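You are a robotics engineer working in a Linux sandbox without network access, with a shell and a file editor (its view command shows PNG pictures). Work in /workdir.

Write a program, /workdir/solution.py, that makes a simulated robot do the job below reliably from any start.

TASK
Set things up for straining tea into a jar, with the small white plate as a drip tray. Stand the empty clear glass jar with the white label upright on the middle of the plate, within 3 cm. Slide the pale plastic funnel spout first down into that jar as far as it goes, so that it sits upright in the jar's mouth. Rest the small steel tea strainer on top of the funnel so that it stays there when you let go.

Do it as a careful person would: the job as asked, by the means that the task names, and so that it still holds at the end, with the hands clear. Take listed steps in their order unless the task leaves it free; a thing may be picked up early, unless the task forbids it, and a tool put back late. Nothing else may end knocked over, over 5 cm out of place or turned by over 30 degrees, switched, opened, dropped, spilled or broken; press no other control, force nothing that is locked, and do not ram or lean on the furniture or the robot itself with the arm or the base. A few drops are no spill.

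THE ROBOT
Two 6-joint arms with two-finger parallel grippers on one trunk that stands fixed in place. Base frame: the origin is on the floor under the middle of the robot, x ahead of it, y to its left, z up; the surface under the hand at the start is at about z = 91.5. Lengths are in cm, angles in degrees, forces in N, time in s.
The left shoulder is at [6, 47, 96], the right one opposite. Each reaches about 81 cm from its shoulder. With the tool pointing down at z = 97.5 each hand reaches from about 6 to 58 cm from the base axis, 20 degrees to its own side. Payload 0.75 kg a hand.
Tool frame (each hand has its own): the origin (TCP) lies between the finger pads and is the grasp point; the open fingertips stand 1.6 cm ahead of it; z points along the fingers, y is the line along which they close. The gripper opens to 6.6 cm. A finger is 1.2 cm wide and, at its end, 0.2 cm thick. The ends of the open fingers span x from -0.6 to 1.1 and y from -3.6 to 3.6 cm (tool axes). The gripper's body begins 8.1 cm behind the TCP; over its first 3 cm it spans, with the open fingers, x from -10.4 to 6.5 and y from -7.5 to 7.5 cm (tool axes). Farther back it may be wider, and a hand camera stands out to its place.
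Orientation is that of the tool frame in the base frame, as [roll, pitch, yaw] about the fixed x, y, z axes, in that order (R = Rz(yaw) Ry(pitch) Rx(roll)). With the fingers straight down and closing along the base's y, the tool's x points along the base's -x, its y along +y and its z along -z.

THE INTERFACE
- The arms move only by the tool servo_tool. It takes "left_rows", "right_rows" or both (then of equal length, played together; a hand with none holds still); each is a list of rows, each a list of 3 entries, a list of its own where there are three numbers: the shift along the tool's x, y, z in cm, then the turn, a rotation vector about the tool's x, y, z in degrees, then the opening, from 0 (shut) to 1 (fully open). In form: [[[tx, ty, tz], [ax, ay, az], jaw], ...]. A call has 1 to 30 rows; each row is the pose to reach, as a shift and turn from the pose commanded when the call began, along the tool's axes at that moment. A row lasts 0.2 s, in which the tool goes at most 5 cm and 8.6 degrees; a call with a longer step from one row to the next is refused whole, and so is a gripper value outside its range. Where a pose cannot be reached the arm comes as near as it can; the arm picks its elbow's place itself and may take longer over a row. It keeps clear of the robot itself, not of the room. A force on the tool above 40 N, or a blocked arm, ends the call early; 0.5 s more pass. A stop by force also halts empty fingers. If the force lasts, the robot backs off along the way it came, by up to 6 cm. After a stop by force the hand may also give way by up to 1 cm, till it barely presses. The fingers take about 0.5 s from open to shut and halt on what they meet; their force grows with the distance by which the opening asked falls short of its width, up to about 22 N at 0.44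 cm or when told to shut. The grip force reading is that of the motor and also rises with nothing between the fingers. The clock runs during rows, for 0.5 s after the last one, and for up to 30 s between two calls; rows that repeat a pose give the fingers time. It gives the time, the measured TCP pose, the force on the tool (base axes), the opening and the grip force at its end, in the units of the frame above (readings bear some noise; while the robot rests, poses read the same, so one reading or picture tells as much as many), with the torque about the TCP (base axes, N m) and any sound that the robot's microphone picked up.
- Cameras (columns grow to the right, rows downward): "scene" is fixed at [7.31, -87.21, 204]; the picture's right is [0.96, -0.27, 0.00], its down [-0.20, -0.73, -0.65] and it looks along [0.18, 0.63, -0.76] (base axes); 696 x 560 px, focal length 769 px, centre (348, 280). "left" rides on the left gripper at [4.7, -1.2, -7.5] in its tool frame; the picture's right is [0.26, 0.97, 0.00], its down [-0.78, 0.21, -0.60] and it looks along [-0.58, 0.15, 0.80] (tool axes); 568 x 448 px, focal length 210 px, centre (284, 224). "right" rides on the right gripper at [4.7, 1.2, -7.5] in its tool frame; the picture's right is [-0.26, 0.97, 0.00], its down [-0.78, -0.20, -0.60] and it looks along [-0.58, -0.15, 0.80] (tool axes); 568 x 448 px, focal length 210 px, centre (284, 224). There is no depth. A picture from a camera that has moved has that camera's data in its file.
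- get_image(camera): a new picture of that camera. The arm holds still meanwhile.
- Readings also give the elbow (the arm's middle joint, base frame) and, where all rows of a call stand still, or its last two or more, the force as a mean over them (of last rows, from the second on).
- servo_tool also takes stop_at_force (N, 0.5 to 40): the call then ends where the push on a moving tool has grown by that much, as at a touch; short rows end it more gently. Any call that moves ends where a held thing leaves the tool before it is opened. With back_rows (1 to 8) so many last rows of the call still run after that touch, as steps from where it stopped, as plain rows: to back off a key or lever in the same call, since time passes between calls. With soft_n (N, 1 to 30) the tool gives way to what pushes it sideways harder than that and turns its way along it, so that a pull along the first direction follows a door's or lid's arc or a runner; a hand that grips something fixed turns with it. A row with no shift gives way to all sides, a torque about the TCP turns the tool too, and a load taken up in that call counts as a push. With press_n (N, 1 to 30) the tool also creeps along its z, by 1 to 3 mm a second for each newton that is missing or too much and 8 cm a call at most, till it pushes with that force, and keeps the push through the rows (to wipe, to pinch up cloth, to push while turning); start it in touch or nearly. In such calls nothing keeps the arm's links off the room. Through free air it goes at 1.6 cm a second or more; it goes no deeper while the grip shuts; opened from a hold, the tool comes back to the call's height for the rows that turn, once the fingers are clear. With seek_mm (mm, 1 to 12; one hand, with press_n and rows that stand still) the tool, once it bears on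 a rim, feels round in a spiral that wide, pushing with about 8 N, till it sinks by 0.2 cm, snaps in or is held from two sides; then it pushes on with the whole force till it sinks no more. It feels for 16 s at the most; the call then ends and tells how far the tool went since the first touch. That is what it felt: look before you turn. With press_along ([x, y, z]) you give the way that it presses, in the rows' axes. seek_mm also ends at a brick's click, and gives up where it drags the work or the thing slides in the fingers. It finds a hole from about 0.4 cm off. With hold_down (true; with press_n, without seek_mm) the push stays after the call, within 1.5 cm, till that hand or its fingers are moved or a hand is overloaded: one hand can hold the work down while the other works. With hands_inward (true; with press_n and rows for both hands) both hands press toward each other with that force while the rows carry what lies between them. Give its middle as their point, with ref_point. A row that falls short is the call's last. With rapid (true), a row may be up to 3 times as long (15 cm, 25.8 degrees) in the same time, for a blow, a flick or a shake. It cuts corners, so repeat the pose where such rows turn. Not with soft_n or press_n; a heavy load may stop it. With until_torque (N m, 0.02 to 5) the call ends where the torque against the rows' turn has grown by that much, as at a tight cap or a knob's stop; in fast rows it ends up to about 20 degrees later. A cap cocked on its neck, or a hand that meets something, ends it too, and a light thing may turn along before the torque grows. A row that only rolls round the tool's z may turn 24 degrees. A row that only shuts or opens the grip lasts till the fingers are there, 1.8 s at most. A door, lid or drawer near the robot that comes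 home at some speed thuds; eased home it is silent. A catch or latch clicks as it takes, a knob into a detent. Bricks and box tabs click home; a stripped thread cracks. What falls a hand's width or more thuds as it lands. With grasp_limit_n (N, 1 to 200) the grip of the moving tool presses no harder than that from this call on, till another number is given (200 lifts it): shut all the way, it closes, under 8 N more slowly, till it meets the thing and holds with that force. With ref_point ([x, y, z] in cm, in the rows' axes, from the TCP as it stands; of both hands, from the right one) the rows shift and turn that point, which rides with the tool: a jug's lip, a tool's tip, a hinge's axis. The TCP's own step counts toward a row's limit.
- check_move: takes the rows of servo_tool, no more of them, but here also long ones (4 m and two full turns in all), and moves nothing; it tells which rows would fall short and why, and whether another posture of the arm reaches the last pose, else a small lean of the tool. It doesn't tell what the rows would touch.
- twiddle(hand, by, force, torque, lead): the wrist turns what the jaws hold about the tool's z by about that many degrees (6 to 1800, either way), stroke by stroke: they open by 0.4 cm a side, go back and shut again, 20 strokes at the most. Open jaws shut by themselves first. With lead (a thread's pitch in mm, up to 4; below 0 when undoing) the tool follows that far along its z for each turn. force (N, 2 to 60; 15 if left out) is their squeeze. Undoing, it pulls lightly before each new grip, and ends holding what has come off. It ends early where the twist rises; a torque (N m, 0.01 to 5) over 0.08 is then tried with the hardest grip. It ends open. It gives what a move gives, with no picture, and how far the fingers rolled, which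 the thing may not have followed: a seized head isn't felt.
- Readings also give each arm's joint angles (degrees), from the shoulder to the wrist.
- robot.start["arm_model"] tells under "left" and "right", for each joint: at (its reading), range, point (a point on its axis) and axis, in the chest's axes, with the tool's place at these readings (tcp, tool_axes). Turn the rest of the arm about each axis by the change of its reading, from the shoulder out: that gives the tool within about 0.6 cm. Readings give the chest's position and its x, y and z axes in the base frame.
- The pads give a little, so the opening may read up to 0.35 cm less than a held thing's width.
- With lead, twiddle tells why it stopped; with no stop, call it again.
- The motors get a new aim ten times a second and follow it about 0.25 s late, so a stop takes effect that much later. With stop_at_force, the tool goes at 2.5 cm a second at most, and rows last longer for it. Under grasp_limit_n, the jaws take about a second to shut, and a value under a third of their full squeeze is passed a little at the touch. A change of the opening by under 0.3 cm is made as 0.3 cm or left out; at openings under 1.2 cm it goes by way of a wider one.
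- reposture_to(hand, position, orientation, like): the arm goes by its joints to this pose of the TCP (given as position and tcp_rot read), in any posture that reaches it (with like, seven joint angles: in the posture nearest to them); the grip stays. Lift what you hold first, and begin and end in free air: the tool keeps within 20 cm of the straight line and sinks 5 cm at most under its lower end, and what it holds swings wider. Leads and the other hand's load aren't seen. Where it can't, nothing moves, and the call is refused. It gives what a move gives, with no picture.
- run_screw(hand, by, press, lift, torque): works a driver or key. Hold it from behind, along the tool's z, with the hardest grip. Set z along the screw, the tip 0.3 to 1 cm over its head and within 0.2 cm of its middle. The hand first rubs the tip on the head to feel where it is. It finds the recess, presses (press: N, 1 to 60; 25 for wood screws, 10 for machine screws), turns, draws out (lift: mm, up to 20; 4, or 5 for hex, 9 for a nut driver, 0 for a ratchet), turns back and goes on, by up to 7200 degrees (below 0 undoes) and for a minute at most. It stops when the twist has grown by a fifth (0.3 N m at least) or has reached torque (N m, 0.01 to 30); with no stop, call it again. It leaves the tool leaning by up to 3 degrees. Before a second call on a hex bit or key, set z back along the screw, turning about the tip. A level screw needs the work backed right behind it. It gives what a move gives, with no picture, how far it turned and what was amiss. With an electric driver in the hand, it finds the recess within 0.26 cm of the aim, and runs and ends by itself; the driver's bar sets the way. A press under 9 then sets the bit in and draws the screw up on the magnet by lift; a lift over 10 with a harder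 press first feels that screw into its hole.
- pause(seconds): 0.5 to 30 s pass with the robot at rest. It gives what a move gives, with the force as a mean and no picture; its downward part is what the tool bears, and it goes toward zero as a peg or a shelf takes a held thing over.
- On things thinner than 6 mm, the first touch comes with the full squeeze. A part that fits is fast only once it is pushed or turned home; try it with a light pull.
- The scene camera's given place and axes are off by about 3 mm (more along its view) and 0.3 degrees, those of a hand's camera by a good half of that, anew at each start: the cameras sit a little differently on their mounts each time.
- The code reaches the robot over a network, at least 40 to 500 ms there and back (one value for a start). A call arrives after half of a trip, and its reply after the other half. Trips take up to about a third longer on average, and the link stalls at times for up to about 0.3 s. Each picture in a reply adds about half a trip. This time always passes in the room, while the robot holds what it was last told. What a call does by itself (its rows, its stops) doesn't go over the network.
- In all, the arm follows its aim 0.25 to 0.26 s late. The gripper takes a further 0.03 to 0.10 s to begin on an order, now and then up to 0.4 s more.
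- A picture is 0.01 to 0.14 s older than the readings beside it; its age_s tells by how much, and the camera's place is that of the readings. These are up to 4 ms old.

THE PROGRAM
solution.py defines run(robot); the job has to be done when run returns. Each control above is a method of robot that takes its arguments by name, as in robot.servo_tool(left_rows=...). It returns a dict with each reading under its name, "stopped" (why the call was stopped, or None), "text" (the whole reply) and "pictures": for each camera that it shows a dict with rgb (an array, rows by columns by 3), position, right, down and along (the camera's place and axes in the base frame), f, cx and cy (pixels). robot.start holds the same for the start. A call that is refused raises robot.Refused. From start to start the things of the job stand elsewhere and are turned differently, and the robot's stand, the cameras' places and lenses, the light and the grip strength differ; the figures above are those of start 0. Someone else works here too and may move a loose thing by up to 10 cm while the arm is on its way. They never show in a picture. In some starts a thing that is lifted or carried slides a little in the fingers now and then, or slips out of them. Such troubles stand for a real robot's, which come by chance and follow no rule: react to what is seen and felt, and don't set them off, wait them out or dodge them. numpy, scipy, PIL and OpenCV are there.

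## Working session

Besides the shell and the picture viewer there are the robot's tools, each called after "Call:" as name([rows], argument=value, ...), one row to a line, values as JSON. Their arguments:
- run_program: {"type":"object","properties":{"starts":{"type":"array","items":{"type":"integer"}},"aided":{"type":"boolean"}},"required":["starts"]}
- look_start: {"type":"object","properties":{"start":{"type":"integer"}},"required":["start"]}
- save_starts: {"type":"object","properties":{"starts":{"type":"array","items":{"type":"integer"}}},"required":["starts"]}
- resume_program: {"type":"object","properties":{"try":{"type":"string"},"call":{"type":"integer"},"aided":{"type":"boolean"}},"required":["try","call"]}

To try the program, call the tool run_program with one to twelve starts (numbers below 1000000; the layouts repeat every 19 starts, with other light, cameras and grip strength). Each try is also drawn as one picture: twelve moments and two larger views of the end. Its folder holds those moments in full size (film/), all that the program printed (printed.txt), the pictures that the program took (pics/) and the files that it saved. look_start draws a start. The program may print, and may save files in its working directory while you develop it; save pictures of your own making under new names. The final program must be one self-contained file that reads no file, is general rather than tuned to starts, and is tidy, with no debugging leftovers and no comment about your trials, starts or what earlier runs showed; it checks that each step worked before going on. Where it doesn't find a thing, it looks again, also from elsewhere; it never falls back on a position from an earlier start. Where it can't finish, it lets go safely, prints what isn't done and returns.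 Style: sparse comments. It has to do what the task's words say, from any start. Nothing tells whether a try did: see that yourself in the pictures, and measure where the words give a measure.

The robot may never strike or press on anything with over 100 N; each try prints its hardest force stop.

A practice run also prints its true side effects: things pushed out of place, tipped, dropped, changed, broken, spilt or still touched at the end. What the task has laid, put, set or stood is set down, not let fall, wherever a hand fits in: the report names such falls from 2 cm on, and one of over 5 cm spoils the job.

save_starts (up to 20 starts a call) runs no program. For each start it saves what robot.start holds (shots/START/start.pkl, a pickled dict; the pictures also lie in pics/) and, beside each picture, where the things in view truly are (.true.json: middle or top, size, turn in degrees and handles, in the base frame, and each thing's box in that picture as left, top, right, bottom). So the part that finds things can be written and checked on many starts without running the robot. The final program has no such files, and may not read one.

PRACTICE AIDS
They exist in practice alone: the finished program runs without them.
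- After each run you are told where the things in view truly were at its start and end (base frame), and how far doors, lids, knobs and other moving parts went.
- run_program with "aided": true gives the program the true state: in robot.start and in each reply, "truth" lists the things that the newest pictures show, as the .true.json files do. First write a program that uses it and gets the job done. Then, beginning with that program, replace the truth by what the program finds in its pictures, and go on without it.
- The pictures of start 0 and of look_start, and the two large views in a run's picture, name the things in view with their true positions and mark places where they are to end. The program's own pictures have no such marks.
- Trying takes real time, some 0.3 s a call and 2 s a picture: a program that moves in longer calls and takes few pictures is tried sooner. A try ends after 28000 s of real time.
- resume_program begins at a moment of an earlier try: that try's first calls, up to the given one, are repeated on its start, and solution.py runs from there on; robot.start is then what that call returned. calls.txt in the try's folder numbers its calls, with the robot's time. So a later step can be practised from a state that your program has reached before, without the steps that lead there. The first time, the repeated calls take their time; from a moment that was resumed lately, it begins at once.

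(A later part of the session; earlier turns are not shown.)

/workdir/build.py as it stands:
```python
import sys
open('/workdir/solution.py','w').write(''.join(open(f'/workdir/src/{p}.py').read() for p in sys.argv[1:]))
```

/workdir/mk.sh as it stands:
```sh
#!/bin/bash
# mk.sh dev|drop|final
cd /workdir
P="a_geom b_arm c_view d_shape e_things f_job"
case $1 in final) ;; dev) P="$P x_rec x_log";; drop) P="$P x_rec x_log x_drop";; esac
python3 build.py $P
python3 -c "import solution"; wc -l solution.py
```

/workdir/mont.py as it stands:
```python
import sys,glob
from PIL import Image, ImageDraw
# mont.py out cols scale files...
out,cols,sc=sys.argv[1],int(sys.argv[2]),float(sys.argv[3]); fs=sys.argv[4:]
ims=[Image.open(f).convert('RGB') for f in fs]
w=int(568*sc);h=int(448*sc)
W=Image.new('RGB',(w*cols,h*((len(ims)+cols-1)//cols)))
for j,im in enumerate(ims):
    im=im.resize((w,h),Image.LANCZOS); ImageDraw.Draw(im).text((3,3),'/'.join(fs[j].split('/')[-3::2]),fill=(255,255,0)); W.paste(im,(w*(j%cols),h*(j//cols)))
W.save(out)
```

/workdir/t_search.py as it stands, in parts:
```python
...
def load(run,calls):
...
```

Call:
resume_program(try="034_start133", call=44)

```text
start 133: the program ran to its end; ended at 107 s after 0 calls; force stops 0; side effects: none; picture: runs/035_start133/film.png
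truly, at the start (base frame, cm): glass jar middle [42.1, 18.6, 96.7], turned -9.0 degrees; side plate middle [36.0, 0.0, 92.0], turned -90.0 degrees; funnel middle [41.0, -18.0, 99.0], turned -90.0 degrees; glass jar top [42.1, 18.6, 91.4], turned -9.0 degrees; tea strainer middle [29.4, 23.7, 93.4], turned 95.0 degrees; front left ring knob middle [26.4, -45.2, 81.2], turned to 0.0 degrees (shut 0.0, open 180.0); blender plug middle [51.2, 5.7, 92.7], turned -58.0 degrees; tumbler middle [41.0, -18.0, 95.6], turned -90.0 degrees; scouring sponge middle [48.0, 31.0, 92.4]; tomato middle [65.7, 14.0, 112.0], turned 61.0 degrees; tomato middle [55.4, 27.4, 95.4], turned 110.0 degrees; cooling rack middle [62.8, -64.7, 95.7], turned -90.0 degrees; tomato middle [66.0, 20.2, 112.2], turned 9.0 degrees; rye loaf middle [65.0, -64.6, 103.0]; salt lid middle [57.8, -11.2, 104.8], turned -142.0 degrees; lime middle [59.6, 21.2, 96.0], turned -89.0 degrees
truly, at the end (base frame, cm): glass jar middle [35.8, 0.1, 97.3], turned -22.0 degrees; side plate middle [36.0, 0.0, 92.0], turned -90.0 degrees; funnel middle [41.0, -18.0, 99.0], turned -90.0 degrees; glass jar top [35.8, 0.1, 92.0], turned -22.0 degrees; tea strainer middle [29.4, 23.7, 93.4], turned 95.0 degrees; tumbler middle [41.0, -18.0, 95.6], turned -90.0 degrees; salt lid middle [57.8, -11.2, 104.8], turned -142.0 degrees; blender plug middle [51.2, 5.7, 92.7], turned -58.0 degrees; salt canister middle [57.8, -11.2, 98.1], turned -142.0 degrees; scouring sponge middle [48.0, 31.0, 92.4]; tomato middle [55.4, 27.4, 95.4], turned 110.0 degrees; lime middle [59.6, 21.2, 96.0], turned -89.0 degrees; tomato middle [65.7, 14.0, 112.0], turned 61.0 degrees; apricot middle [54.3, 31.6, 94.9], turned -90.0 degrees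; tomato middle [66.0, 20.2, 112.2], turned 9.0 degrees; icing sugar tub middle [64.5, -9.7, 97.4], turned -120.0 degrees
truly, parts that move: front left ring knob turns from 0 (shut) to 180 (open) degrees: 0 at the start, 0 to 0 on the way, 0 at the end; cutlery drawer slides from 0 (shut) to 370 (open) mm: 0 at the start, 0 to 0 on the way, 0 at the end; utensil drawer slides from 0 (shut) to 370 (open) mm: 0 at the start, 0 to 0 on the way, 0 at the end
None
time: 107.1
left_position: [28.62, 12.41, 114.51]
left_tcp_rot: [177.8, 40.1, 119.2]
left_ft_force: [7.1, -13.4, 9.1]
left_wrist_torque: [0.38, 0.19, 0.05]
left_opening: 6.59
left_grip_force: 0.1
left_joint angles: [56.6, -13.7, 0.0, 97.5, 0.6, 56.1, -3.7]
left_elbow: [5.29, 48.09, 126.6]
right_position: [27.79, -11.02, 114.13]
right_tcp_rot: [178.2, 42.3, -120.3]
right_ft_force: [-1.8, -2.7, -1.0]
right_wrist_torque: [-0.08, -0.02, 0.01]
right_opening: 6.6
right_grip_force: 0.1
right_joint angles: [57.1, -13.6, 0.0, 99.1, 4.4, 52.4, -4.7]
right_elbow: [5.31, -48.11, 126.6]
left joints allow a turn about the tool's z of: [170.0, -170.0]
chest position: [-0.02, 0.0, 95.99]
chest axes: [[1.0, 0.0, 0.0], [0.0, 1.0, 0.0], [0.0, 0.0, 1.0]]
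```

Call:
resume_program(try="034_start133", call=119)

```text
start 133: the program ran to its end; ended at 271 s after 0 calls; force stops 1, the hardest at 42 N; side effects: none; picture: runs/036_start133/film.png
truly, at the start (base frame, cm): glass jar middle [42.1, 18.6, 96.7], turned -9.0 degrees; side plate middle [36.0, 0.0, 92.0], turned -90.0 degrees; funnel middle [41.0, -18.0, 99.0], turned -90.0 degrees; glass jar top [42.1, 18.6, 91.4], turned -9.0 degrees; tea strainer middle [29.4, 23.7, 93.4], turned 95.0 degrees; front left ring knob middle [26.4, -45.2, 81.2], turned to 0.0 degrees (shut 0.0, open 180.0); blender plug middle [51.2, 5.7, 92.7], turned -58.0 degrees; tumbler middle [41.0, -18.0, 95.6], turned -90.0 degrees; scouring sponge middle [48.0, 31.0, 92.4]; tomato middle [65.7, 14.0, 112.0], turned 61.0 degrees; tomato middle [55.4, 27.4, 95.4], turned 110.0 degrees; cooling rack middle [62.8, -64.7, 95.7], turned -90.0 degrees; tomato middle [66.0, 20.2, 112.2], turned 9.0 degrees; rye loaf middle [65.0, -64.6, 103.0]; salt lid middle [57.8, -11.2, 104.8], turned -142.0 degrees; lime middle [59.6, 21.2, 96.0], turned -89.0 degrees
truly, at the end (base frame, cm): glass jar middle [35.8, 0.1, 97.3], turned -22.0 degrees; side plate middle [36.0, 0.0, 92.0], turned -90.0 degrees; funnel middle [35.8, 0.4, 99.6], turned -42.0 degrees; glass jar top [35.8, 0.1, 92.0], turned -22.0 degrees; tea strainer middle [33.2, 3.0, 106.7], turned -48.0 degrees; tumbler middle [41.0, -18.0, 95.6], turned -90.0 degrees; blender plug middle [51.2, 5.7, 92.7], turned -58.0 degrees; salt lid middle [57.8, -11.2, 104.8], turned -142.0 degrees; scouring sponge middle [48.0, 31.0, 92.4]; tomato middle [55.4, 27.4, 95.4], turned 110.0 degrees; salt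 canister middle [57.8, -11.2, 98.1], turned -142.0 degrees; lime middle [59.6, 21.2, 96.0], turned -89.0 degrees; tomato middle [65.7, 14.0, 112.0], turned 61.0 degrees; apricot middle [54.3, 31.6, 94.9], turned -90.0 degrees; tomato middle [66.0, 20.2, 112.2], turned 9.0 degrees; courgette middle [63.1, 13.2, 95.0], turned -90.0 degrees
truly, parts that move: front left ring knob turns from 0 (shut) to 180 (open) degrees: 0 at the start, 0 to 0 on the way, 0 at the end; utensil drawer slides from 0 (shut) to 370 (open) mm: 0 at the start, 0 to 0 on the way, 0 at the end; cutlery drawer slides from 0 (shut) to 370 (open) mm: 0 at the start, 0 to 0 on the way, 0 at the end; blender button slides from 0 (shut) to 2 (open) mm: -0 at the start, -0 to -0 on the way, -0 at the end
None
time: 271.2
left_position: [28.58, 12.36, 114.24]
left_tcp_rot: [178.2, 39.5, 119.8]
left_ft_force: [7.3, -13.3, 9.0]
left_wrist_torque: [0.34, 0.23, 0.05]
left_opening: 6.6
left_grip_force: 0.1
left_joint angles: [56.7, -13.4, 0.0, 97.5, 0.4, 56.4, -2.9]
left_elbow: [5.39, 47.99, 126.6]
right_position: [28.33, -9.25, 121.37]
right_tcp_rot: [179.9, 38.0, -120.6]
right_ft_force: [-0.8, -1.4, -0.9]
right_wrist_torque: [-0.04, -0.04, -0.02]
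right_opening: 6.6
right_grip_force: 0.1
right_joint angles: [59.3, -4.6, 0.0, 73.7, 0.2, 73.0, -0.2]
right_elbow: [7.81, -44.01, 126.4]
left joints allow a turn about the tool's z of: [170.0, -170.0]
chest position: [-0.02, 0.0, 95.99]
chest axes: [[1.0, 0.0, 0.0], [0.0, 1.0, 0.0], [0.0, 0.0, 1.0]]
stops so far: 1, the hardest at 42 N
```

```bash
cd /workdir && cat > solution.py <<'EOF'
def run(robot):
    print(robot.start["stopped"])
    print("\n".join(l for l in robot.start["text"].splitlines() if not l.startswith("chest")))
EOF
```

```text
(no output)
```

Call:
resume_program(try="034_start133", call=82)

```text
start 133: the program ran to its end; ended at 190 s after 0 calls; force stops 0; side effects: none; picture: runs/037_start133/film.png
truly, at the start (base frame, cm): glass jar middle [42.1, 18.6, 96.7], turned -9.0 degrees; side plate middle [36.0, 0.0, 92.0], turned -90.0 degrees; funnel middle [41.0, -18.0, 99.0], turned -90.0 degrees; glass jar top [42.1, 18.6, 91.4], turned -9.0 degrees; tea strainer middle [29.4, 23.7, 93.4], turned 95.0 degrees; front left ring knob middle [26.4, -45.2, 81.2], turned to 0.0 degrees (shut 0.0, open 180.0); blender plug middle [51.2, 5.7, 92.7], turned -58.0 degrees; tumbler middle [41.0, -18.0, 95.6], turned -90.0 degrees; scouring sponge middle [48.0, 31.0, 92.4]; tomato middle [65.7, 14.0, 112.0], turned 61.0 degrees; tomato middle [55.4, 27.4, 95.4], turned 110.0 degrees; cooling rack middle [62.8, -64.7, 95.7], turned -90.0 degrees; tomato middle [66.0, 20.2, 112.2], turned 9.0 degrees; rye loaf middle [65.0, -64.6, 103.0]; salt lid middle [57.8, -11.2, 104.8], turned -142.0 degrees; lime middle [59.6, 21.2, 96.0], turned -89.0 degrees
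truly, at the end (base frame, cm): glass jar middle [35.8, 0.1, 97.3], turned -22.0 degrees; side plate middle [36.0, 0.0, 92.0], turned -90.0 degrees; funnel middle [36.0, 0.3, 99.6], turned -41.0 degrees; glass jar top [35.8, 0.1, 92.0], turned -22.0 degrees; tea strainer middle [29.4, 23.7, 93.4], turned 95.0 degrees; tumbler middle [41.0, -18.0, 95.6], turned -90.0 degrees; salt lid middle [57.8, -11.2, 104.8], turned -142.0 degrees; blender plug middle [51.2, 5.7, 92.7], turned -58.0 degrees; salt canister middle [57.8, -11.2, 98.1], turned -142.0 degrees; scouring sponge middle [48.0, 31.0, 92.4]; tomato middle [55.4, 27.4, 95.4], turned 110.0 degrees; lime middle [59.6, 21.2, 96.0], turned -89.0 degrees; tomato middle [65.7, 14.0, 112.0], turned 61.0 degrees; apricot middle [54.3, 31.6, 94.9], turned -90.0 degrees; tomato middle [66.0, 20.2, 112.2], turned 9.0 degrees; courgette middle [63.1, 13.2, 95.0], turned -90.0 degrees
truly, parts that move: front left ring knob turns from 0 (shut) to 180 (open) degrees: 0 at the start, 0 to 0 on the way, 0 at the end; utensil drawer slides from 0 (shut) to 370 (open) mm: 0 at the start, 0 to 0 on the way, 0 at the end; cutlery drawer slides from 0 (shut) to 370 (open) mm: 0 at the start, 0 to 0 on the way, 0 at the end; blender button slides from 0 (shut) to 2 (open) mm: -0 at the start, -0 to -0 on the way, -0 at the end
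None
time: 190.4
left_position: [29.08, 12.27, 114.04]
left_tcp_rot: [176.8, 38.9, 118.8]
left_ft_force: [-1.2, 1.2, 0.0]
left_wrist_torque: [0.05, 0.04, 0.05]
left_opening: 6.59
left_grip_force: 0.1
left_joint angles: [56.6, -12.5, 0.0, 96.8, -0.4, 56.7, -3.4]
left_elbow: [5.59, 47.59, 126.6]
right_position: [27.29, -10.9, 115.63]
right_tcp_rot: [177.2, 44.5, -123.5]
right_ft_force: [9.9, 13.5, 9.7]
right_wrist_torque: [-0.33, 0.27, 0.05]
right_opening: 6.6
right_grip_force: 0.1
right_joint angles: [58.9, -14.8, 0.0, 98.4, 1.4, 51.9, 0.8]
right_elbow: [5.01, -48.61, 126.5]
right joints allow a turn about the tool's z of: [170.0, -170.0]
```

Call:
resume_program(try="034_start133", call=118)

```text
start 133: the program ran to its end; ended at 269 s after 0 calls; force stops 1, the hardest at 42 N; side effects: none; picture: runs/038_start133/film.png
truly, at the start (base frame, cm): glass jar middle [42.1, 18.6, 96.7], turned -9.0 degrees; side plate middle [36.0, 0.0, 92.0], turned -90.0 degrees; funnel middle [41.0, -18.0, 99.0], turned -90.0 degrees; glass jar top [42.1, 18.6, 91.4], turned -9.0 degrees; tea strainer middle [29.4, 23.7, 93.4], turned 95.0 degrees; front left ring knob middle [26.4, -45.2, 81.2], turned to 0.0 degrees (shut 0.0, open 180.0); blender plug middle [51.2, 5.7, 92.7], turned -58.0 degrees; tumbler middle [41.0, -18.0, 95.6], turned -90.0 degrees; scouring sponge middle [48.0, 31.0, 92.4]; tomato middle [65.7, 14.0, 112.0], turned 61.0 degrees; tomato middle [55.4, 27.4, 95.4], turned 110.0 degrees; cooling rack middle [62.8, -64.7, 95.7], turned -90.0 degrees; tomato middle [66.0, 20.2, 112.2], turned 9.0 degrees; rye loaf middle [65.0, -64.6, 103.0]; salt lid middle [57.8, -11.2, 104.8], turned -142.0 degrees; lime middle [59.6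, 21.2, 96.0], turned -89.0 degrees
truly, at the end (base frame, cm): glass jar middle [35.8, 0.1, 97.3], turned -22.0 degrees; side plate middle [36.0, 0.0, 92.0], turned -90.0 degrees; funnel middle [35.7, 0.4, 99.6], turned -44.0 degrees; glass jar top [35.8, 0.1, 92.0], turned -22.0 degrees; tea strainer middle [33.3, 3.0, 106.8], turned -48.0 degrees; blender plug middle [51.2, 5.7, 92.7], turned -58.0 degrees; tumbler middle [41.0, -18.0, 95.6], turned -90.0 degrees; salt lid middle [57.8, -11.2, 104.8], turned -142.0 degrees; salt canister middle [57.8, -11.2, 98.1], turned -142.0 degrees; tomato middle [65.7, 14.0, 112.0], turned 61.0 degrees; scouring sponge middle [48.0, 31.0, 92.4]; lime middle [59.6, 21.2, 96.0], turned -89.0 degrees; tomato middle [55.4, 27.4, 95.4], turned 110.0 degrees; courgette middle [63.1, 13.2, 95.0], turned -90.0 degrees; tomato middle [66.0, 20.2, 112.2], turned 9.0 degrees; slotted wooden block middle [64.6, 0.5, 100.8], turned -90.0 degrees
truly, parts that move: front left ring knob turns from 0 (shut) to 180 (open) degrees: 0 at the start, 0 to 0 on the way, 0 at the end; utensil drawer slides from 0 (shut) to 370 (open) mm: 0 at the start, 0 to 0 on the way, 0 at the end; cutlery drawer slides from 0 (shut) to 370 (open) mm: 0 at the start, 0 to 0 on the way, 0 at the end
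None
time: 268.8
left_position: [30.59, 6.12, 112.48]
left_tcp_rot: [176.7, 8.3, 129.6]
left_ft_force: [-5.1, 10.4, -12.0]
left_wrist_torque: [-0.23, -0.12, -0.02]
left_opening: 4.63
left_grip_force: 0.1
left_joint angles: [61.0, 22.8, 0.0, 46.0, -4.9, 103.6, 9.3]
left_elbow: [14.29, 31.99, 121.4]
right_position: [28.33, -9.26, 121.37]
right_tcp_rot: [179.9, 38.0, -120.6]
right_ft_force: [-0.8, -1.4, -0.8]
right_wrist_torque: [-0.05, -0.03, -0.02]
right_opening: 6.6
right_grip_force: 0.1
right_joint angles: [59.3, -4.6, 0.0, 73.7, 0.2, 73.0, -0.2]
right_elbow: [7.81, -44.01, 126.4]
left joints allow a turn about the tool's z of: [180.0, -160.0]
stops so far: 1, the hardest at 42 N
```

Call:
resume_program(try="034_start133", call=101)

```text
start 133: the program ran to its end; ended at 227 s after 0 calls; force stops 1, the hardest at 42 N; side effects: none; picture: runs/039_start133/film.png
truly, at the start (base frame, cm): glass jar middle [42.1, 18.6, 96.7], turned -9.0 degrees; side plate middle [36.0, 0.0, 92.0], turned -90.0 degrees; funnel middle [41.0, -18.0, 99.0], turned -90.0 degrees; glass jar top [42.1, 18.6, 91.4], turned -9.0 degrees; tea strainer middle [29.4, 23.7, 93.4], turned 95.0 degrees; front left ring knob middle [26.4, -45.2, 81.2], turned to 0.0 degrees (shut 0.0, open 180.0); blender plug middle [51.2, 5.7, 92.7], turned -58.0 degrees; tumbler middle [41.0, -18.0, 95.6], turned -90.0 degrees; scouring sponge middle [48.0, 31.0, 92.4]; tomato middle [65.7, 14.0, 112.0], turned 61.0 degrees; tomato middle [55.4, 27.4, 95.4], turned 110.0 degrees; cooling rack middle [62.8, -64.7, 95.7], turned -90.0 degrees; tomato middle [66.0, 20.2, 112.2], turned 9.0 degrees; rye loaf middle [65.0, -64.6, 103.0]; salt lid middle [57.8, -11.2, 104.8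], turned -142.0 degrees; lime middle [59.6, 21.2, 96.0], turned -89.0 degrees
truly, at the end (base frame, cm): glass jar middle [35.8, 0.1, 97.3], turned -22.0 degrees; side plate middle [36.0, 0.0, 92.0], turned -90.0 degrees; funnel middle [36.0, 0.3, 99.6], turned -41.0 degrees; glass jar top [35.8, 0.1, 92.0], turned -22.0 degrees; tea strainer middle [28.7, 23.8, 93.4], turned 90.0 degrees; scouring sponge middle [48.0, 31.0, 92.4]; blender plug middle [51.2, 5.7, 92.7], turned -58.0 degrees; tomato middle [55.4, 27.4, 95.4], turned 110.0 degrees; apricot middle [54.3, 31.6, 94.9], turned -90.0 degrees; rear left ring knob middle [26.4, -59.6, 81.2], turned to 0.0 degrees (shut 0.0, open 180.0); lime middle [59.6, 21.2, 96.0], turned -89.0 degrees; front right ring knob middle [26.4, -52.4, 81.2], turned to 0.0 degrees (shut 0.0, open 180.0); rear right ring knob middle [26.4, -66.8, 81.2], turned to 0.0 degrees (shut 0.0, open 180.0); tomato middle [57.0, 35.8, 95.5], turned 160.0 degrees; front left ring knob middle [26.4, -45.2, 81.2], turned to 0.0 degrees (shut 0.0, open 180.0); utensil drawer middle [46.1, -4.5, 77.5], slid to 0.0 (shut 0.0, open 37.0)
truly, parts that move: front left ring knob turns from 0 (shut) to 180 (open) degrees: 0 at the start, 0 to 0 on the way, 0 at the end; utensil drawer slides from 0 (shut) to 370 (open) mm: 0 at the start, 0 to 0 on the way, 0 at the end; cutlery drawer slides from 0 (shut) to 370 (open) mm: 0 at the start, 0 to 0 on the way, 0 at the end; rear left ring knob turns from 0 (shut) to 180 (open) degrees: 0 at the start, 0 to 0 on the way, 0 at the end; front right ring knob turns from 0 (shut) to 180 (open) degrees: 0 at the start, 0 to 0 on the way, 0 at the end; rear right ring knob turns from 0 (shut) to 180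 (open) degrees: 0 at the start, 0 to 0 on the way, 0 at the end
stopped in row 1 (left hand): the force on the tool passed its limit at 42 N (the readings are from after the stop); the commanded pose is now the measured one
time: 226.9
left_position: [28.88, 20.2, 92.93]
left_tcp_rot: [-178.2, 23.7, -87.8]
left_ft_force: [-0.3, 1.0, -1.3]
left_mean force: [-0.14, -15.46, 29.77]
left_wrist_torque: [-0.16, -0.18, -0.05]
left_opening: 1.95
left_grip_force: 0.0
left_joint angles: [57.1, 16.1, 0.0, 97.5, -13.5, 86.4, 152.1]
left_elbow: [13.59, 35.21, 123.21]
right_position: [17.14, -60.13, 110.44]
right_tcp_rot: [174.5, -3.5, 131.2]
right_ft_force: [2.0, -0.9, 1.3]
right_mean force: [-0.93, 2.56, -1.55]
right_wrist_torque: [-0.08, 0.1, -0.04]
right_opening: 6.6
right_grip_force: 0.1
right_joint angles: [-55.5, -32.1, 0.0, 111.1, 5.2, 105.1, -5.4]
right_elbow: [-0.2, -38.02, 124.6]
left joints allow a turn about the tool's z of: [320.0, -20.0]
stops so far: 1, the hardest at 42 N
stopped in row 1 (left hand): the force on the tool passed its limit at 42 N (the readings are from after the stop); the commanded pose is now the measured one
```

```bash
cd /workdir && ./mk.sh final && cmp solution.py final_v3.py; cat src/x_rec.py; ls runs/033_start40 runs/028_start10; cat t_slip.py | head -40
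```

```text
1196 solution.py


import pickle
class Rec:
    def __init__(self, robot):
        self._r = robot; self.start = robot.start; self.Refused = robot.Refused; self.log = [('start', {}, robot.start)]
    def __getattr__(self, n):
        f = getattr(self._r, n)
        def g(**k):
            r = f(**k); self.log.append((n, k, r)); return r
        return g
    def save(self):
        out = []
        for n, k, r in self.log:
            r = dict(r); r['pictures'] = {c: {a: b for a, b in p.items() if a != 'rgb'} for c, p in r.get('pictures', {}).items()}
            out.append((n, k, r))
        pickle.dump(out, open('log.pkl', 'wb'))
def truth(r, name):
    for t in r['truth']:
        if t['name'] == name and 'centre' in t: return t
def rep(tag, arm, goal=None):
    r = arm.reply; s = arm.side
    e = '' if goal is None else f"err {np.round(arm.tool[:3,3]-goal[:3,3],2)} {np.round(turn_of(arm.tool[:3,:3]@goal[:3,:3].T),1)} slack {arm.slack(goal):.1f}"
    say(tag, s, r['time'], r[s+'_position'], e, 'F', r[s+'_ft_force'], 'open', r[s+'_opening'], r[s+'_grip_force'], r['stopped'], [ (k,v) for k,v in r.items() if 'sound' in k or 'hear' in k])

_LOG = []
def say(*a):
    _LOG.append(' '.join(str(x) for x in a)); open('log.txt', 'w').write('\n'.join(_LOG) + '\n')
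np.set_printoptions(precision=2, suppress=True, linewidth=200)
runs/028_start10:
calls.txt
film
film.png
log.pkl
log.txt
pics
printed.txt
solution.py

runs/033_start40:
calls.txt
film
film.png
log.pkl
log.txt
pics
printed.txt
solution.py
import pickle,glob,numpy as np,os
np.set_printoptions(precision=1,suppress=True)
for run in sorted(glob.glob('runs/0*_start*')):
    if not os.path.exists(run+'/log.pkl'): continue
    L=pickle.load(open(run+'/log.pkl','rb')); held={}
    for i,(n,k,r) in enumerate(L):
        if n!='servo_tool': continue
        s='left' if 'left_rows' in k else 'right'; rows=k[s+'_rows']; p=np.array(r[s+'_position'])
        if rows[-1][2]>0: held.pop(s,None); continue
        if s not in held: held[s]=dict(t=r['time'],p=p,last=p,d=0,o=r[s+'_opening'],mv=0,n=0,lt=r['time']); continue
        h=held[s]; h['d']+=np.linalg.norm(p-h['last']); h['last']=p; h['n']+=1
        if r['stopped'] and 'left the tool' in r['stopped'] or (r[s+'_opening']<0.1 and h['o']>0.1 and not h.get('gone')):
            h['gone']=1
            print(run[5:],i,s,'w',h['o'],'dt %.1f'%(r['time']-h['t']),'call',h['n'],'rows',len(rows),'path %.1f'%h['d'],'shift',p-h['p'],(r['stopped'] or '')[:22])
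```

```bash
cd /workdir && cat > t_gripf.py <<'EOF'
import pickle,glob,numpy as np,os,re
np.set_printoptions(precision=1,suppress=True)
for run in sorted(glob.glob('runs/0*_start*')):
    if not os.path.exists(run+'/log.pkl') or int(run[5:8])<22: continue
    L=pickle.load(open(run+'/log.pkl','rb')); jaw={'left':1,'right':1}; prev=L[0][2]
    for i,(n,k,r) in enumerate(L):
        if n!='servo_tool': continue
        s='left' if 'left_rows' in k else 'right'; rows=k[s+'_rows']
        if rows[-1][2]==0 and jaw[s]==0.7:
            print(run[5:].ljust(14),i,s.ljust(5),'z',prev[s+'_position'][2],r[s+'_position'][2],'F0',np.array(prev[s+'_ft_force']),'F',np.array(r[s+'_ft_force']),'mean',np.array(r.get(s+'_mean force',[0])),'o',r[s+'_opening'],'rot',np.array(r[s+'_tcp_rot']),(r['stopped'] or '')[:30])
        jaw[s]=rows[-1][2]; prev=r
EOF
python3 t_gripf.py
```

```text
022_start28    96 left  z 92.82 92.81 F0 [ 7.9 -1.1  1. ] F [ 3.2 -1.9  0.6] mean [ 4.7 -1.6  0.2] o 1.68 rot [177.4  29.   81.1] 
022_start33    92 left  z 93.12 93.07 F0 [-0.6 -0.2  5.6] F [2.  0.9 4.3] mean [1.6 0.4 5.2] o 1.68 rot [-178.6   39.    90.8] 
022_start34    94 left  z 93.44 93.44 F0 [ 11.3 -15.   -1.6] F [ 11.1 -14.7   0.5] mean [ 11.6 -15.8  -0.2] o 1.68 rot [179.3  30.9 -87.5] 
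022_start36    103 left  z 92.36 92.32 F0 [ 5.1 -1.   4.1] F [-0.7  0.1  2.9] mean [ 2.2 -0.4  4.1] o 1.67 rot [-175.7   34.5   79.8] 
022_start37    106 left  z 93.02 92.95 F0 [ 0.9 -1.4  5.5] F [-3.1 -0.1  3.9] mean [-1.9 -0.3  3.9] o 1.63 rot [173.5  47.4  94.4] 
022_start38    96 left  z 93.0 92.95 F0 [-2.5  3.4  2. ] F [-1.   1.5  3.2] mean [-1.4  2.4  3.3] o 1.53 rot [-177.2   23.4  -86.1] 
022_start39    94 left  z 93.24 93.12 F0 [ 3.4 -0.7  2.7] F [ 6.2 -2.1  0.9] mean [ 6.4 -2.4  1.7] o 1.52 rot [178.4  19.8 102. ] 
024_start115   90 left  z 93.05 93.01 F0 [ 6.3  0.  -1.4] F [ 5.4  1.2 -0.4] mean [5.9 0.8 0.8] o 1.46 rot [180.   19.3 101.6] 
024_start115   142 left  z 92.12 92.17 F0 [-3.3 -8.6 27.9] F [ 1.8 -4.5  5.9] mean [-4.4 -7.  28. ] o 2.29 rot [-176.2   38.4  -81.3] stopped in row 1 (left hand): 
024_start115   164 left  z 92.4 92.39 F0 [-4.  -3.1 11.5] F [ 0.1 -2.4 10.7] mean [-0.1 -3.  11. ] o 1.71 rot [-176.6   27.   -83.4] 
024_start115   197 left  z 93.39 93.37 F0 [1.8 1.3 1. ] F [1.3 1.2 2. ] mean [1.8 1.1 2.1] o 1.64 rot [177.3  19.8  99.1] 
024_start116   91 left  z 93.25 93.22 F0 [ 2.1 -2.   5.9] F [-3.  -0.4  4.7] mean [-0.6 -1.3  4.8] o 1.52 rot [-177.4   21.5   93.1] 
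024_start117   91 left  z 93.2 93.18 F0 [-1.9  1.   0.9] F [ 0.6 -2.4  5. ] mean [ 1.  -1.7  4.2] o 1.7 rot [178.2  18.3 -83.8] 
024_start118   90 left  z 93.85 93.85 F0 [-8.3  9.6 -2.2] F [-4.   4.7  0. ] mean [-4.6  5.8  0.7] o 1.68 rot [-179.9   12.7 -109.5] 
024_start119   91 left  z 93.37 93.36 F0 [ 1.2 -1.4  3.4] F [-3.2 -0.9  3. ] mean [-1.8 -1.   3. ] o 1.69 rot [176.5  21.   78.1] 
028_start10    103 left  z 93.88 93.78 F0 [ 5.8 -1.6  1.2] F [ 9.3 -1.4  0.8] mean [ 7.  -1.4  1.1] o 1.68 rot [-177.    49.5   98.3] 
028_start121   92 left  z 93.3 93.28 F0 [ 6.9 -1.4  3.9] F [ 5.7 -1.3  2. ] mean [ 6.5 -1.3  2. ] o 1.68 rot [-175.6   18.7   91.6] 
028_start124   94 left  z 93.71 93.72 F0 [-9.   5.2  1.5] F [-8.4  3.8  1. ] mean [-9.7  5.   1. ] o 1.69 rot [-177.7   48.9   98.5] 
028_start124   131 left  z 105.44 105.46 F0 [  9.2 -13.4   3.4] F [  6.8 -11.    0.4] mean [  7.7 -12.    1.3] o 1.58 rot [178.1  37.6 107.6] 
028_start16    91 left  z 93.06 93.05 F0 [ 4.4 -6.7  1.6] F [ 6.8 -7.4  2.2] mean [ 6.  -7.5  2.5] o 1.52 rot [-179.    11.8  -80.3] 
028_start3     92 left  z 93.45 93.45 F0 [-7.6  8.1 -1.5] F [-7.6  6.   0.5] mean [-7.2  6.  -0.2] o 1.68 rot [178.6  18.  -83.6] 
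028_start7     92 left  z 93.27 93.27 F0 [-2.4  1.4 -1. ] F [-6.7  2.1  0.3] mean [-6.   2.3  0.1] o 1.69 rot [-173.7   18.9   93.6] 
029_start124   38 left  z 93.09 93.09 F0 [ 1.4 -2.7  1.4] F [ 1.8 -1.1  4.2] mean [ 1.4 -1.1  3.1] o 1.69 rot [-178.     9.9   97.4] 
029_start124   73 right z 93.43 93.2 F0 [ 0.2 -2.8  5.6] F [0.  7.3 9.5] mean [-0.3  4.   9.3] o 1.54 rot [-169.9   40.9  -96.8] 
030_start124   37 left  z 93.15 93.17 F0 [-9.6  9.6 -1.7] F [-6.8  6.9  0.2] mean [-8.6  7.9 -0.6] o 1.69 rot [179.6   9.2  97.5] 
030_start124   69 right z 93.09 93.14 F0 [ 7.3 15.3  4.2] F [ 4.4 15.4  7.1] mean [ 4.1 13.6  6.5] o 1.46 rot [ 179.8   41.9 -101.6] 
031_start124   37 left  z 93.18 93.11 F0 [0.  0.8 5.3] F [ 1.3 -1.8  5.6] mean [ 1.1 -0.6  5.8] o 1.69 rot [-178.7    9.9   97.1] 
031_start124   73 right z 93.33 93.23 F0 [3.4 5.7 8.9] F [ -6.3 -16.3   2.1] mean [ -4.5 -11.6   3.2] o 1.54 rot [ 174.    32.  -107.3] 
032_start2302  122 left  z 93.18 93.28 F0 [-4.5  5.  -7. ] F [-3.6  3.9 -0.6] mean [-4.4  4.4 -2.7] o 1.71 rot [178.9   8.7 -84.6] 
032_start2705  93 left  z 93.35 93.37 F0 [-11.5   3.5  -2. ] F [-8.4  3.   0.1] mean [-9.1  3.6 -0.3] o 1.68 rot [-174.5   18.9   92.3] 
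032_start3507  270 left  z 93.76 93.71 F0 [1.1 0.  9.4] F [0.1 1.5 6.2] mean [0.9 0.2 8. ] o 1.69 rot [178.3  14.1  92. ] 
032_start4308  89 left  z 92.78 92.77 F0 [ 8.8 -3.6 10.1] F [ 3.9 -2.2  5.4] mean [ 5.2 -2.4  7.7] o 1.48 rot [-180.    29.    89.2] 
032_start4308  123 left  z 92.91 92.84 F0 [-9.2 10.7  2.5] F [-9.3  7.7  0.9] mean [-8.6  8.4  1.3] o 1.52 rot [-175.3   27.3   99.2] 
032_start4709  92 left  z 93.53 93.52 F0 [-1.5  1.6  2.1] F [-2.2  2.7  1.4] mean [-2.   2.7  1.2] o 1.71 rot [-179.5   10.   -80.8] 
033_start40    91 left  z 93.37 93.33 F0 [ 1.9 -0.2  7.5] F [-0.7  2.2  5.5] mean [0.3 1.6 5.2] o 1.57 rot [179.7  21.7  91.4] 
033_start41    93 left  z 93.25 93.2 F0 [ 2.5 -4.1  5.8] F [ 3.6 -3.6  6.9] mean [ 2.5 -3.5  6.5] o 1.69 rot [178.2  19.  -84.8] 
033_start42    125 left  z 93.31 93.27 F0 [ 0.8 -2.6  5.3] F [-2.8  4.2  2.3] mean [-2.   1.9  2.9] o 1.69 rot [-179.8   13.9 -110.9] 
033_start42    162 left  z 107.83 107.96 F0 [  5.6 -11.8   1.4] F [ 5.5 -9.8  0.4] mean [  6.  -11.9   1.7] o 1.56 rot [176.9  -4.  150.4] 
033_start43    96 left  z 93.55 93.57 F0 [-10.3   1.5  -2.4] F [-8.8  3.   0.4] mean [-5.8  1.   0.2] o 1.69 rot [-179.5   20.5   76.6] 
033_start44    112 left  z 93.77 93.77 F0 [-6.7  6.3  1.6] F [-7.4  5.2  1.9] mean [-6.7  5.7  2.1] o 1.71 rot [170.3  49.7  83.8] 
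033_start46    111 left  z 93.36 93.33 F0 [ 6.  -3.1  5.2] F [0.5 1.5 0.7] mean [ 1.8 -0.1  1.9] o 1.69 rot [179.   20.5 102.1] 
033_start47    106 left  z 93.01 93.0 F0 [-3.   0.3  2.7] F [-2.2  0.5  3.7] mean [-3.1  0.6  3.2] o 1.67 rot [176.8  26.4  80.5] 
```

```bash
cd /workdir && cat > solution.py <<'EOF'
def run(robot):
    print("\n".join(l for l in robot.start["text"].splitlines() if l.startswith("left")))
EOF
python3 - <<'EOF'
import json,glob
for f in sorted(glob.glob('runs/034_start133/pics/*_left.json')):
    n=int(f.split('/')[-1][:3])
    if 118<n<145: print(f, json.load(open(f)).get('position'))
EOF
ls runs/034_start133/pics | grep png | tr '\n' ' '
```

```text
runs/034_start133/pics/122_left.json [30.14, 12.79, 101.57]
runs/034_start133/pics/129_left.json [27.07, 10.61, 118.34]
runs/034_start133/pics/134_left.json [26.24, 9.27, 115.73]
runs/034_start133/pics/142_left.json [23.16, 18.82, 117.1]
000_left.png 000_right.png 000_scene.png 004_scene.png 005_scene.png 007_left.png 010_left.png 012_left.png 016_right.png 019_right.png 021_right.png 024_scene.png 027_left.png 028_scene.png 031_left.png 032_scene.png 034_left.png 035_scene.png 042_left.png 048_left.png 049_right.png 050_scene.png 058_left.png 059_right.png 060_scene.png 064_right.png 065_scene.png 068_right.png 069_scene.png 071_right.png 072_scene.png 079_right.png 084_right.png 085_left.png 086_scene.png 092_right.png 093_left.png 094_scene.png 101_left.png 102_right.png 103_scene.png 107_left.png 108_scene.png 111_left.png 112_scene.png 115_left.png 116_scene.png 122_left.png 129_left.png 130_right.png 131_scene.png 134_left.png 135_right.png 136_scene.png 142_left.png 143_right.png 144_scene.png 
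```

Call:
resume_program(try="034_start133", call=100)

```text
start 133: the program ran to its end; ended at 226 s after 0 calls; force stops 0; side effects: none; picture: runs/040_start133/film.png
truly, at the start (base frame, cm): glass jar middle [42.1, 18.6, 96.7], turned -9.0 degrees; side plate middle [36.0, 0.0, 92.0], turned -90.0 degrees; funnel middle [41.0, -18.0, 99.0], turned -90.0 degrees; glass jar top [42.1, 18.6, 91.4], turned -9.0 degrees; tea strainer middle [29.4, 23.7, 93.4], turned 95.0 degrees; front left ring knob middle [26.4, -45.2, 81.2], turned to 0.0 degrees (shut 0.0, open 180.0); blender plug middle [51.2, 5.7, 92.7], turned -58.0 degrees; tumbler middle [41.0, -18.0, 95.6], turned -90.0 degrees; scouring sponge middle [48.0, 31.0, 92.4]; tomato middle [65.7, 14.0, 112.0], turned 61.0 degrees; tomato middle [55.4, 27.4, 95.4], turned 110.0 degrees; cooling rack middle [62.8, -64.7, 95.7], turned -90.0 degrees; tomato middle [66.0, 20.2, 112.2], turned 9.0 degrees; rye loaf middle [65.0, -64.6, 103.0]; salt lid middle [57.8, -11.2, 104.8], turned -142.0 degrees; lime middle [59.6, 21.2, 96.0], turned -89.0 degrees
truly, at the end (base frame, cm): glass jar middle [35.8, 0.1, 97.3], turned -22.0 degrees; side plate middle [36.0, 0.0, 92.0], turned -90.0 degrees; funnel middle [36.0, 0.3, 99.6], turned -41.0 degrees; glass jar top [35.8, 0.1, 92.0], turned -22.0 degrees; tea strainer middle [29.4, 23.7, 93.4], turned 95.0 degrees; scouring sponge middle [48.0, 31.0, 92.4]; blender plug middle [51.2, 5.7, 92.7], turned -58.0 degrees; tomato middle [55.4, 27.4, 95.4], turned 110.0 degrees; apricot middle [54.3, 31.6, 94.9], turned -90.0 degrees; lime middle [59.6, 21.2, 96.0], turned -89.0 degrees; rear left ring knob middle [26.4,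 -59.6, 81.2], turned to 0.0 degrees (shut 0.0, open 180.0); front right ring knob middle [26.4, -52.4, 81.2], turned to 0.0 degrees (shut 0.0, open 180.0); rear right ring knob middle [26.4, -66.8, 81.2], turned to 0.0 degrees (shut 0.0, open 180.0); tomato middle [57.0, 35.8, 95.5], turned 160.0 degrees; utensil drawer middle [46.1, -4.5, 77.5], slid to 0.0 (shut 0.0, open 37.0); courgette middle [63.1, 13.2, 95.0], turned -90.0 degrees
truly, parts that move: front left ring knob turns from 0 (shut) to 180 (open) degrees: 0 at the start, 0 to 0 on the way, 0 at the end; utensil drawer slides from 0 (shut) to 370 (open) mm: 0 at the start, 0 to 0 on the way, 0 at the end; cutlery drawer slides from 0 (shut) to 370 (open) mm: 0 at the start, 0 to 0 on the way, 0 at the end; rear left ring knob turns from 0 (shut) to 180 (open) degrees: 0 at the start, 0 to 0 on the way, 0 at the end; front right ring knob turns from 0 (shut) to 180 (open) degrees: 0 at the start, 0 to 0 on the way, 0 at the end; rear right ring knob turns from 0 (shut) to 180 (open) degrees: 0 at the start, 0 to 0 on the way, 0 at the end
left_position: [29.8, 20.26, 93.02]
left_tcp_rot: [-176.5, 23.6, -86.5]
left_ft_force: [5.5, -18.7, 29.9]
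left_wrist_torque: [0.01, 0.94, 0.36]
left_opening: 4.6
left_grip_force: 0.4
left_joint angles: [56.5, 16.4, 0.0, 96.8, -14.7, 85.9, 152.7]
left_elbow: [13.79, 35.19, 123.1]
left joints allow a turn about the tool's z of: [320.0, -20.0]
```

View /workdir/runs/034_start132/film.png

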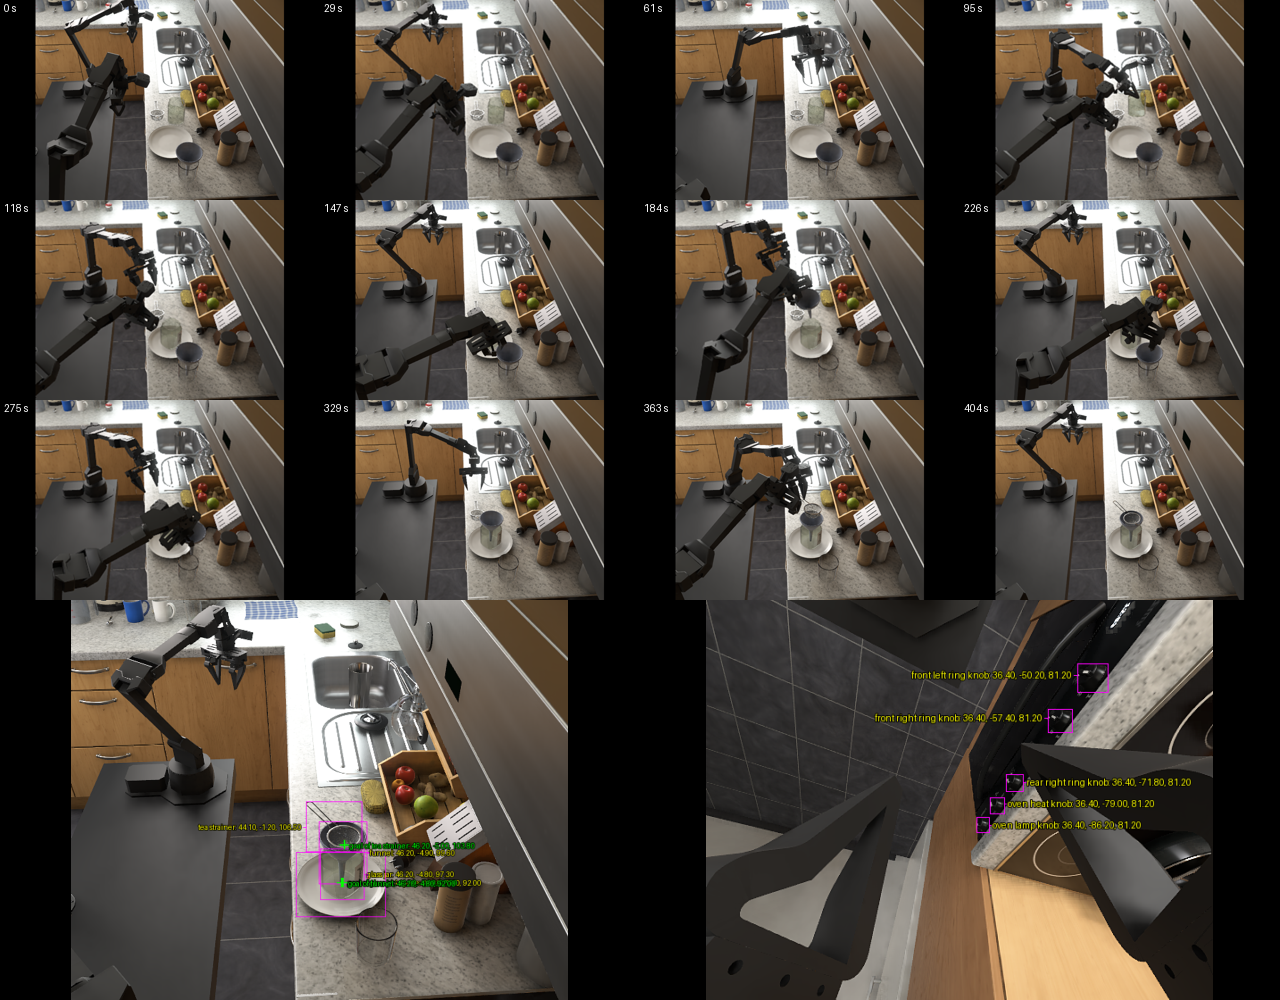

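```bash
cd /workdir && ./mk.sh final; ls runs/034_start132/pics | grep png | tr '\n' ' '; cat > t_fz.py <<'EOF'
import pickle,glob,numpy as np,os,re
np.set_printoptions(precision=1,suppress=True)
F=[]
for run in sorted(glob.glob('runs/0*_start*')):
    if not os.path.exists(run+'/log.pkl') or int(run[5:8])<22: continue
    L=pickle.load(open(run+'/log.pkl','rb'))
    for i,(n,k,r) in enumerate(L):
        if n!='servo_tool': continue
        s='left' if 'left_rows' in k else 'right'; rows=k[s+'_rows']
        f=r[s+'_ft_force']; F.append(f[2])
        if f[2]>15: print(run[5:].ljust(14),i,s.ljust(5),np.array(r[s+'_position']),np.array(f),'jaw',rows[-1][2],'o',r[s+'_opening'],len(rows),(r['stopped'] or '')[:30])
F=np.array(F); print(len(F),np.percentile(F,[1,50,90,99,99.5]))
EOF
python3 t_fz.py
```

```text
1196 solution.py
000_left.png 000_right.png 000_scene.png 004_scene.png 005_scene.png 007_left.png 010_left.png 012_left.png 016_right.png 019_right.png 021_right.png 024_scene.png 027_left.png 028_scene.png 031_left.png 032_scene.png 034_left.png 035_scene.png 042_left.png 045_left.png 050_left.png 051_right.png 053_scene.png 059_left.png 060_right.png 062_scene.png 066_right.png 067_scene.png 070_right.png 071_scene.png 073_right.png 074_scene.png 080_right.png 084_right.png 085_left.png 086_scene.png 088_right.png 089_left.png 091_scene.png 101_left.png 102_right.png 103_scene.png 107_right.png 109_right.png 110_scene.png 112_right.png 113_scene.png 115_right.png 116_scene.png 119_right.png 120_scene.png 125_right.png 129_right.png 130_left.png 131_scene.png 133_right.png 134_left.png 135_scene.png 140_left.png 141_right.png 143_scene.png 146_left.png 147_scene.png 149_left.png 150_scene.png 152_left.png 153_scene.png 159_left.png 164_left.png 165_right.png 166_scene.png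 168_left.png 169_right.png 170_scene.png 176_left.png 177_right.png 178_scene.png 022_start28    66 right [ 35.1  -4.5 115.1] [15.1 22.4 15.4] jaw 0.0 o 0.27 2 
024_start115   141 left  [32.4 35.  92.1] [-3.3 -8.6 27.9] jaw 0.7 o 4.59 2 
024_start115   162 left  [32.3 34.9 92.4] [ 3.2 -9.6 15.5] jaw 0.7 o 4.5 6 
024_start115   171 left  [34.6 33.4 92.6] [-11.2  10.4  19.9] jaw 0.0 o 1.67 5 
024_start119   72 right [ 36.1   2.  106.1] [10.6 15.3 15.8] jaw 0.0 o 0.34 7 
032_start2302  138 left  [ 35.6  10.6 113.3] [ 18.5 -20.   15.9] jaw 0.7 o 4.59 6 
033_start43    64 right [ 34.2   0.4 115.5] [16.9 27.7 16.7] jaw 0.0 o 0.41 2 
2562 [-19.   -6.9   8.5  13.2  14.3]
```

```bash
cd /workdir && P=runs/034_start132/pics; python3 mont.py pics/m.png 3 0.75 $P/084_right.png $P/085_left.png $P/086_scene.png $P/088_right.png $P/089_left.png $P/091_scene.png; python3 - <<'EOF'
import json
for n in ('080_right','084_right','088_right','102_right','125_right','129_right','133_right'):
    d=json.load(open(f'/workdir/runs/034_start132/pics/{n}.json')); print(n,d['position'],d['along'],d['right'])
EOF
```

```text
080_right [45.5, -31.82, 122.01] [0.0924, 0.7858, -0.6116] [-0.9623, -0.0874, -0.2577]
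084_right [38.24, -14.95, 123.44] [0.1718, 0.7596, -0.6273] [-0.879, -0.1692, -0.4456]
088_right [38.64, -14.77, 122.87] [0.1171, 0.8604, -0.4961] [-0.9857, 0.0395, -0.1641]
102_right [29.77, -21.1, 117.63] [0.7636, 0.584, -0.2755] [-0.568, 0.8104, 0.1436]
125_right [48.98, -33.35, 121.41] [-0.1779, 0.7944, -0.5809] [-0.8838, -0.3885, -0.2607]
129_right [40.2, -16.58, 122.5] [0.0031, 0.8452, -0.5344] [-0.9307, -0.193, -0.3106]
133_right [42.82, -14.41, 114.33] [-0.1002, 0.768, -0.6325] [-0.9545, -0.2536, -0.1568]
```

View /workdir/pics/m.png

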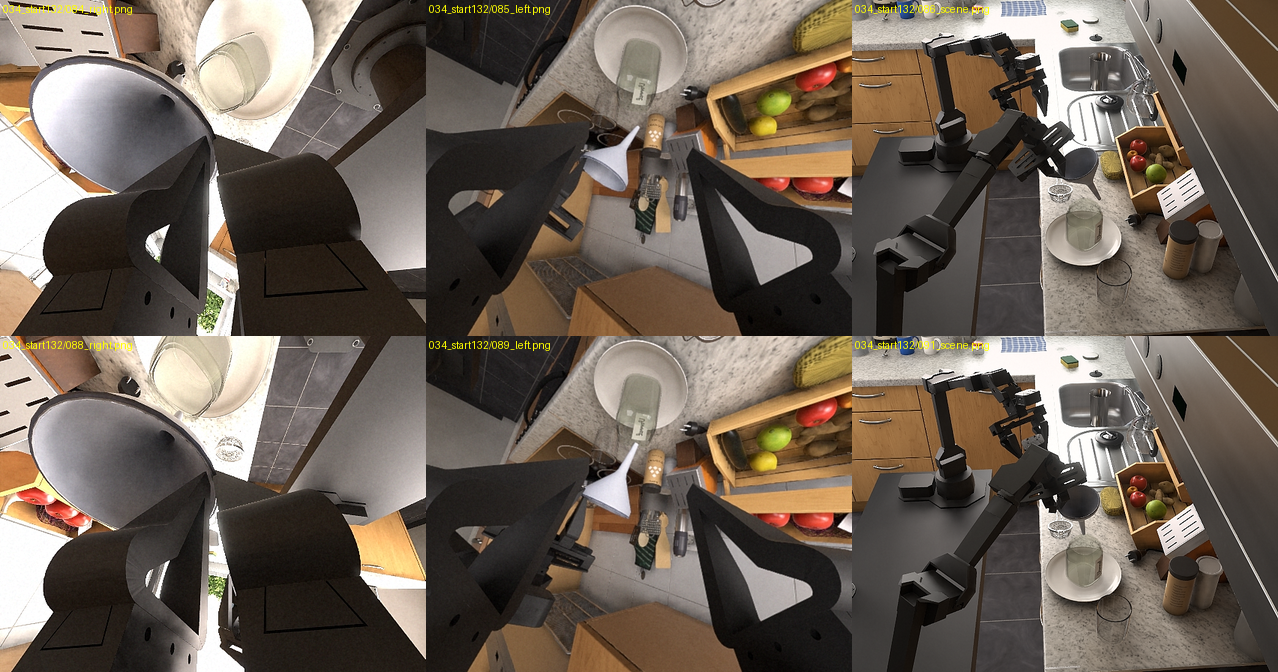

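```bash
cd /workdir && python3 - <<'EOF'
import pickle,numpy as np
np.set_printoptions(precision=2,suppress=True)
from scipy.spatial.transform import Rotation as R
L=pickle.load(open('runs/024_start115/log.pkl','rb'))
for a,b in ((136,145),(158,166)):
  for i in range(a,b):
    n,k,r=L[i]
    if n!='servo_tool': continue
    s='left' if 'left_rows' in k else 'right'; rows=k[s+'_rows']; p=L[i-1][2]
    rot=R.from_euler('xyz',p[s+'_tcp_rot'],degrees=True).as_matrix()
    print(i,s,len(rows),'asked',rot@rows[-1][0],'went',np.array(r[s+'_position'])-p[s+'_position'],'at',r[s+'_position'],'F',r[s+'_ft_force'],'jaw',rows[-1][2],(r['stopped'] or '')[:40])
    extra=[l for l in r['text'].splitlines() if 'command' in l]
    if extra: print('   ',extra)
EOF
grep -n "base" src/b_arm.py src/f_job.py | head -20
```

```text
136 left 2 asked [ 0.21 -0.49  0.7 ] went [ 0.12 -0.18  0.38] at [32.71, 32.36, 94.87] F [0.4, 1.2, -8.2] jaw 0.7 
src/b_arm.py:26:        self.base, self.reply = self.read, reply
src/b_arm.py:112:        begin = last = self.joints(self.base)
src/b_arm.py:113:        base, lag, aims = self.base, self.lag, []
src/b_arm.py:114:        for tool in self.between(nudged(base, self.error, base[:3, 3]), path[0], 4.6) + path[1:]:
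src/b_arm.py:121:            steps = [inverse(base) @ aim for aim in aims[first:first + 30]]
src/b_arm.py:127:            base = base @ steps[-1]
src/b_arm.py:129:            self.base = tool
src/b_arm.py:130:        end = self.joints(self.base)
src/f_job.py:272:        arm.base = arm.read
src/f_job.py:346:            arm.base = arm.readTraceback (most recent call last):
  File "<stdin>", line 10, in <module>
KeyError: 'left_tcp_rot'
```

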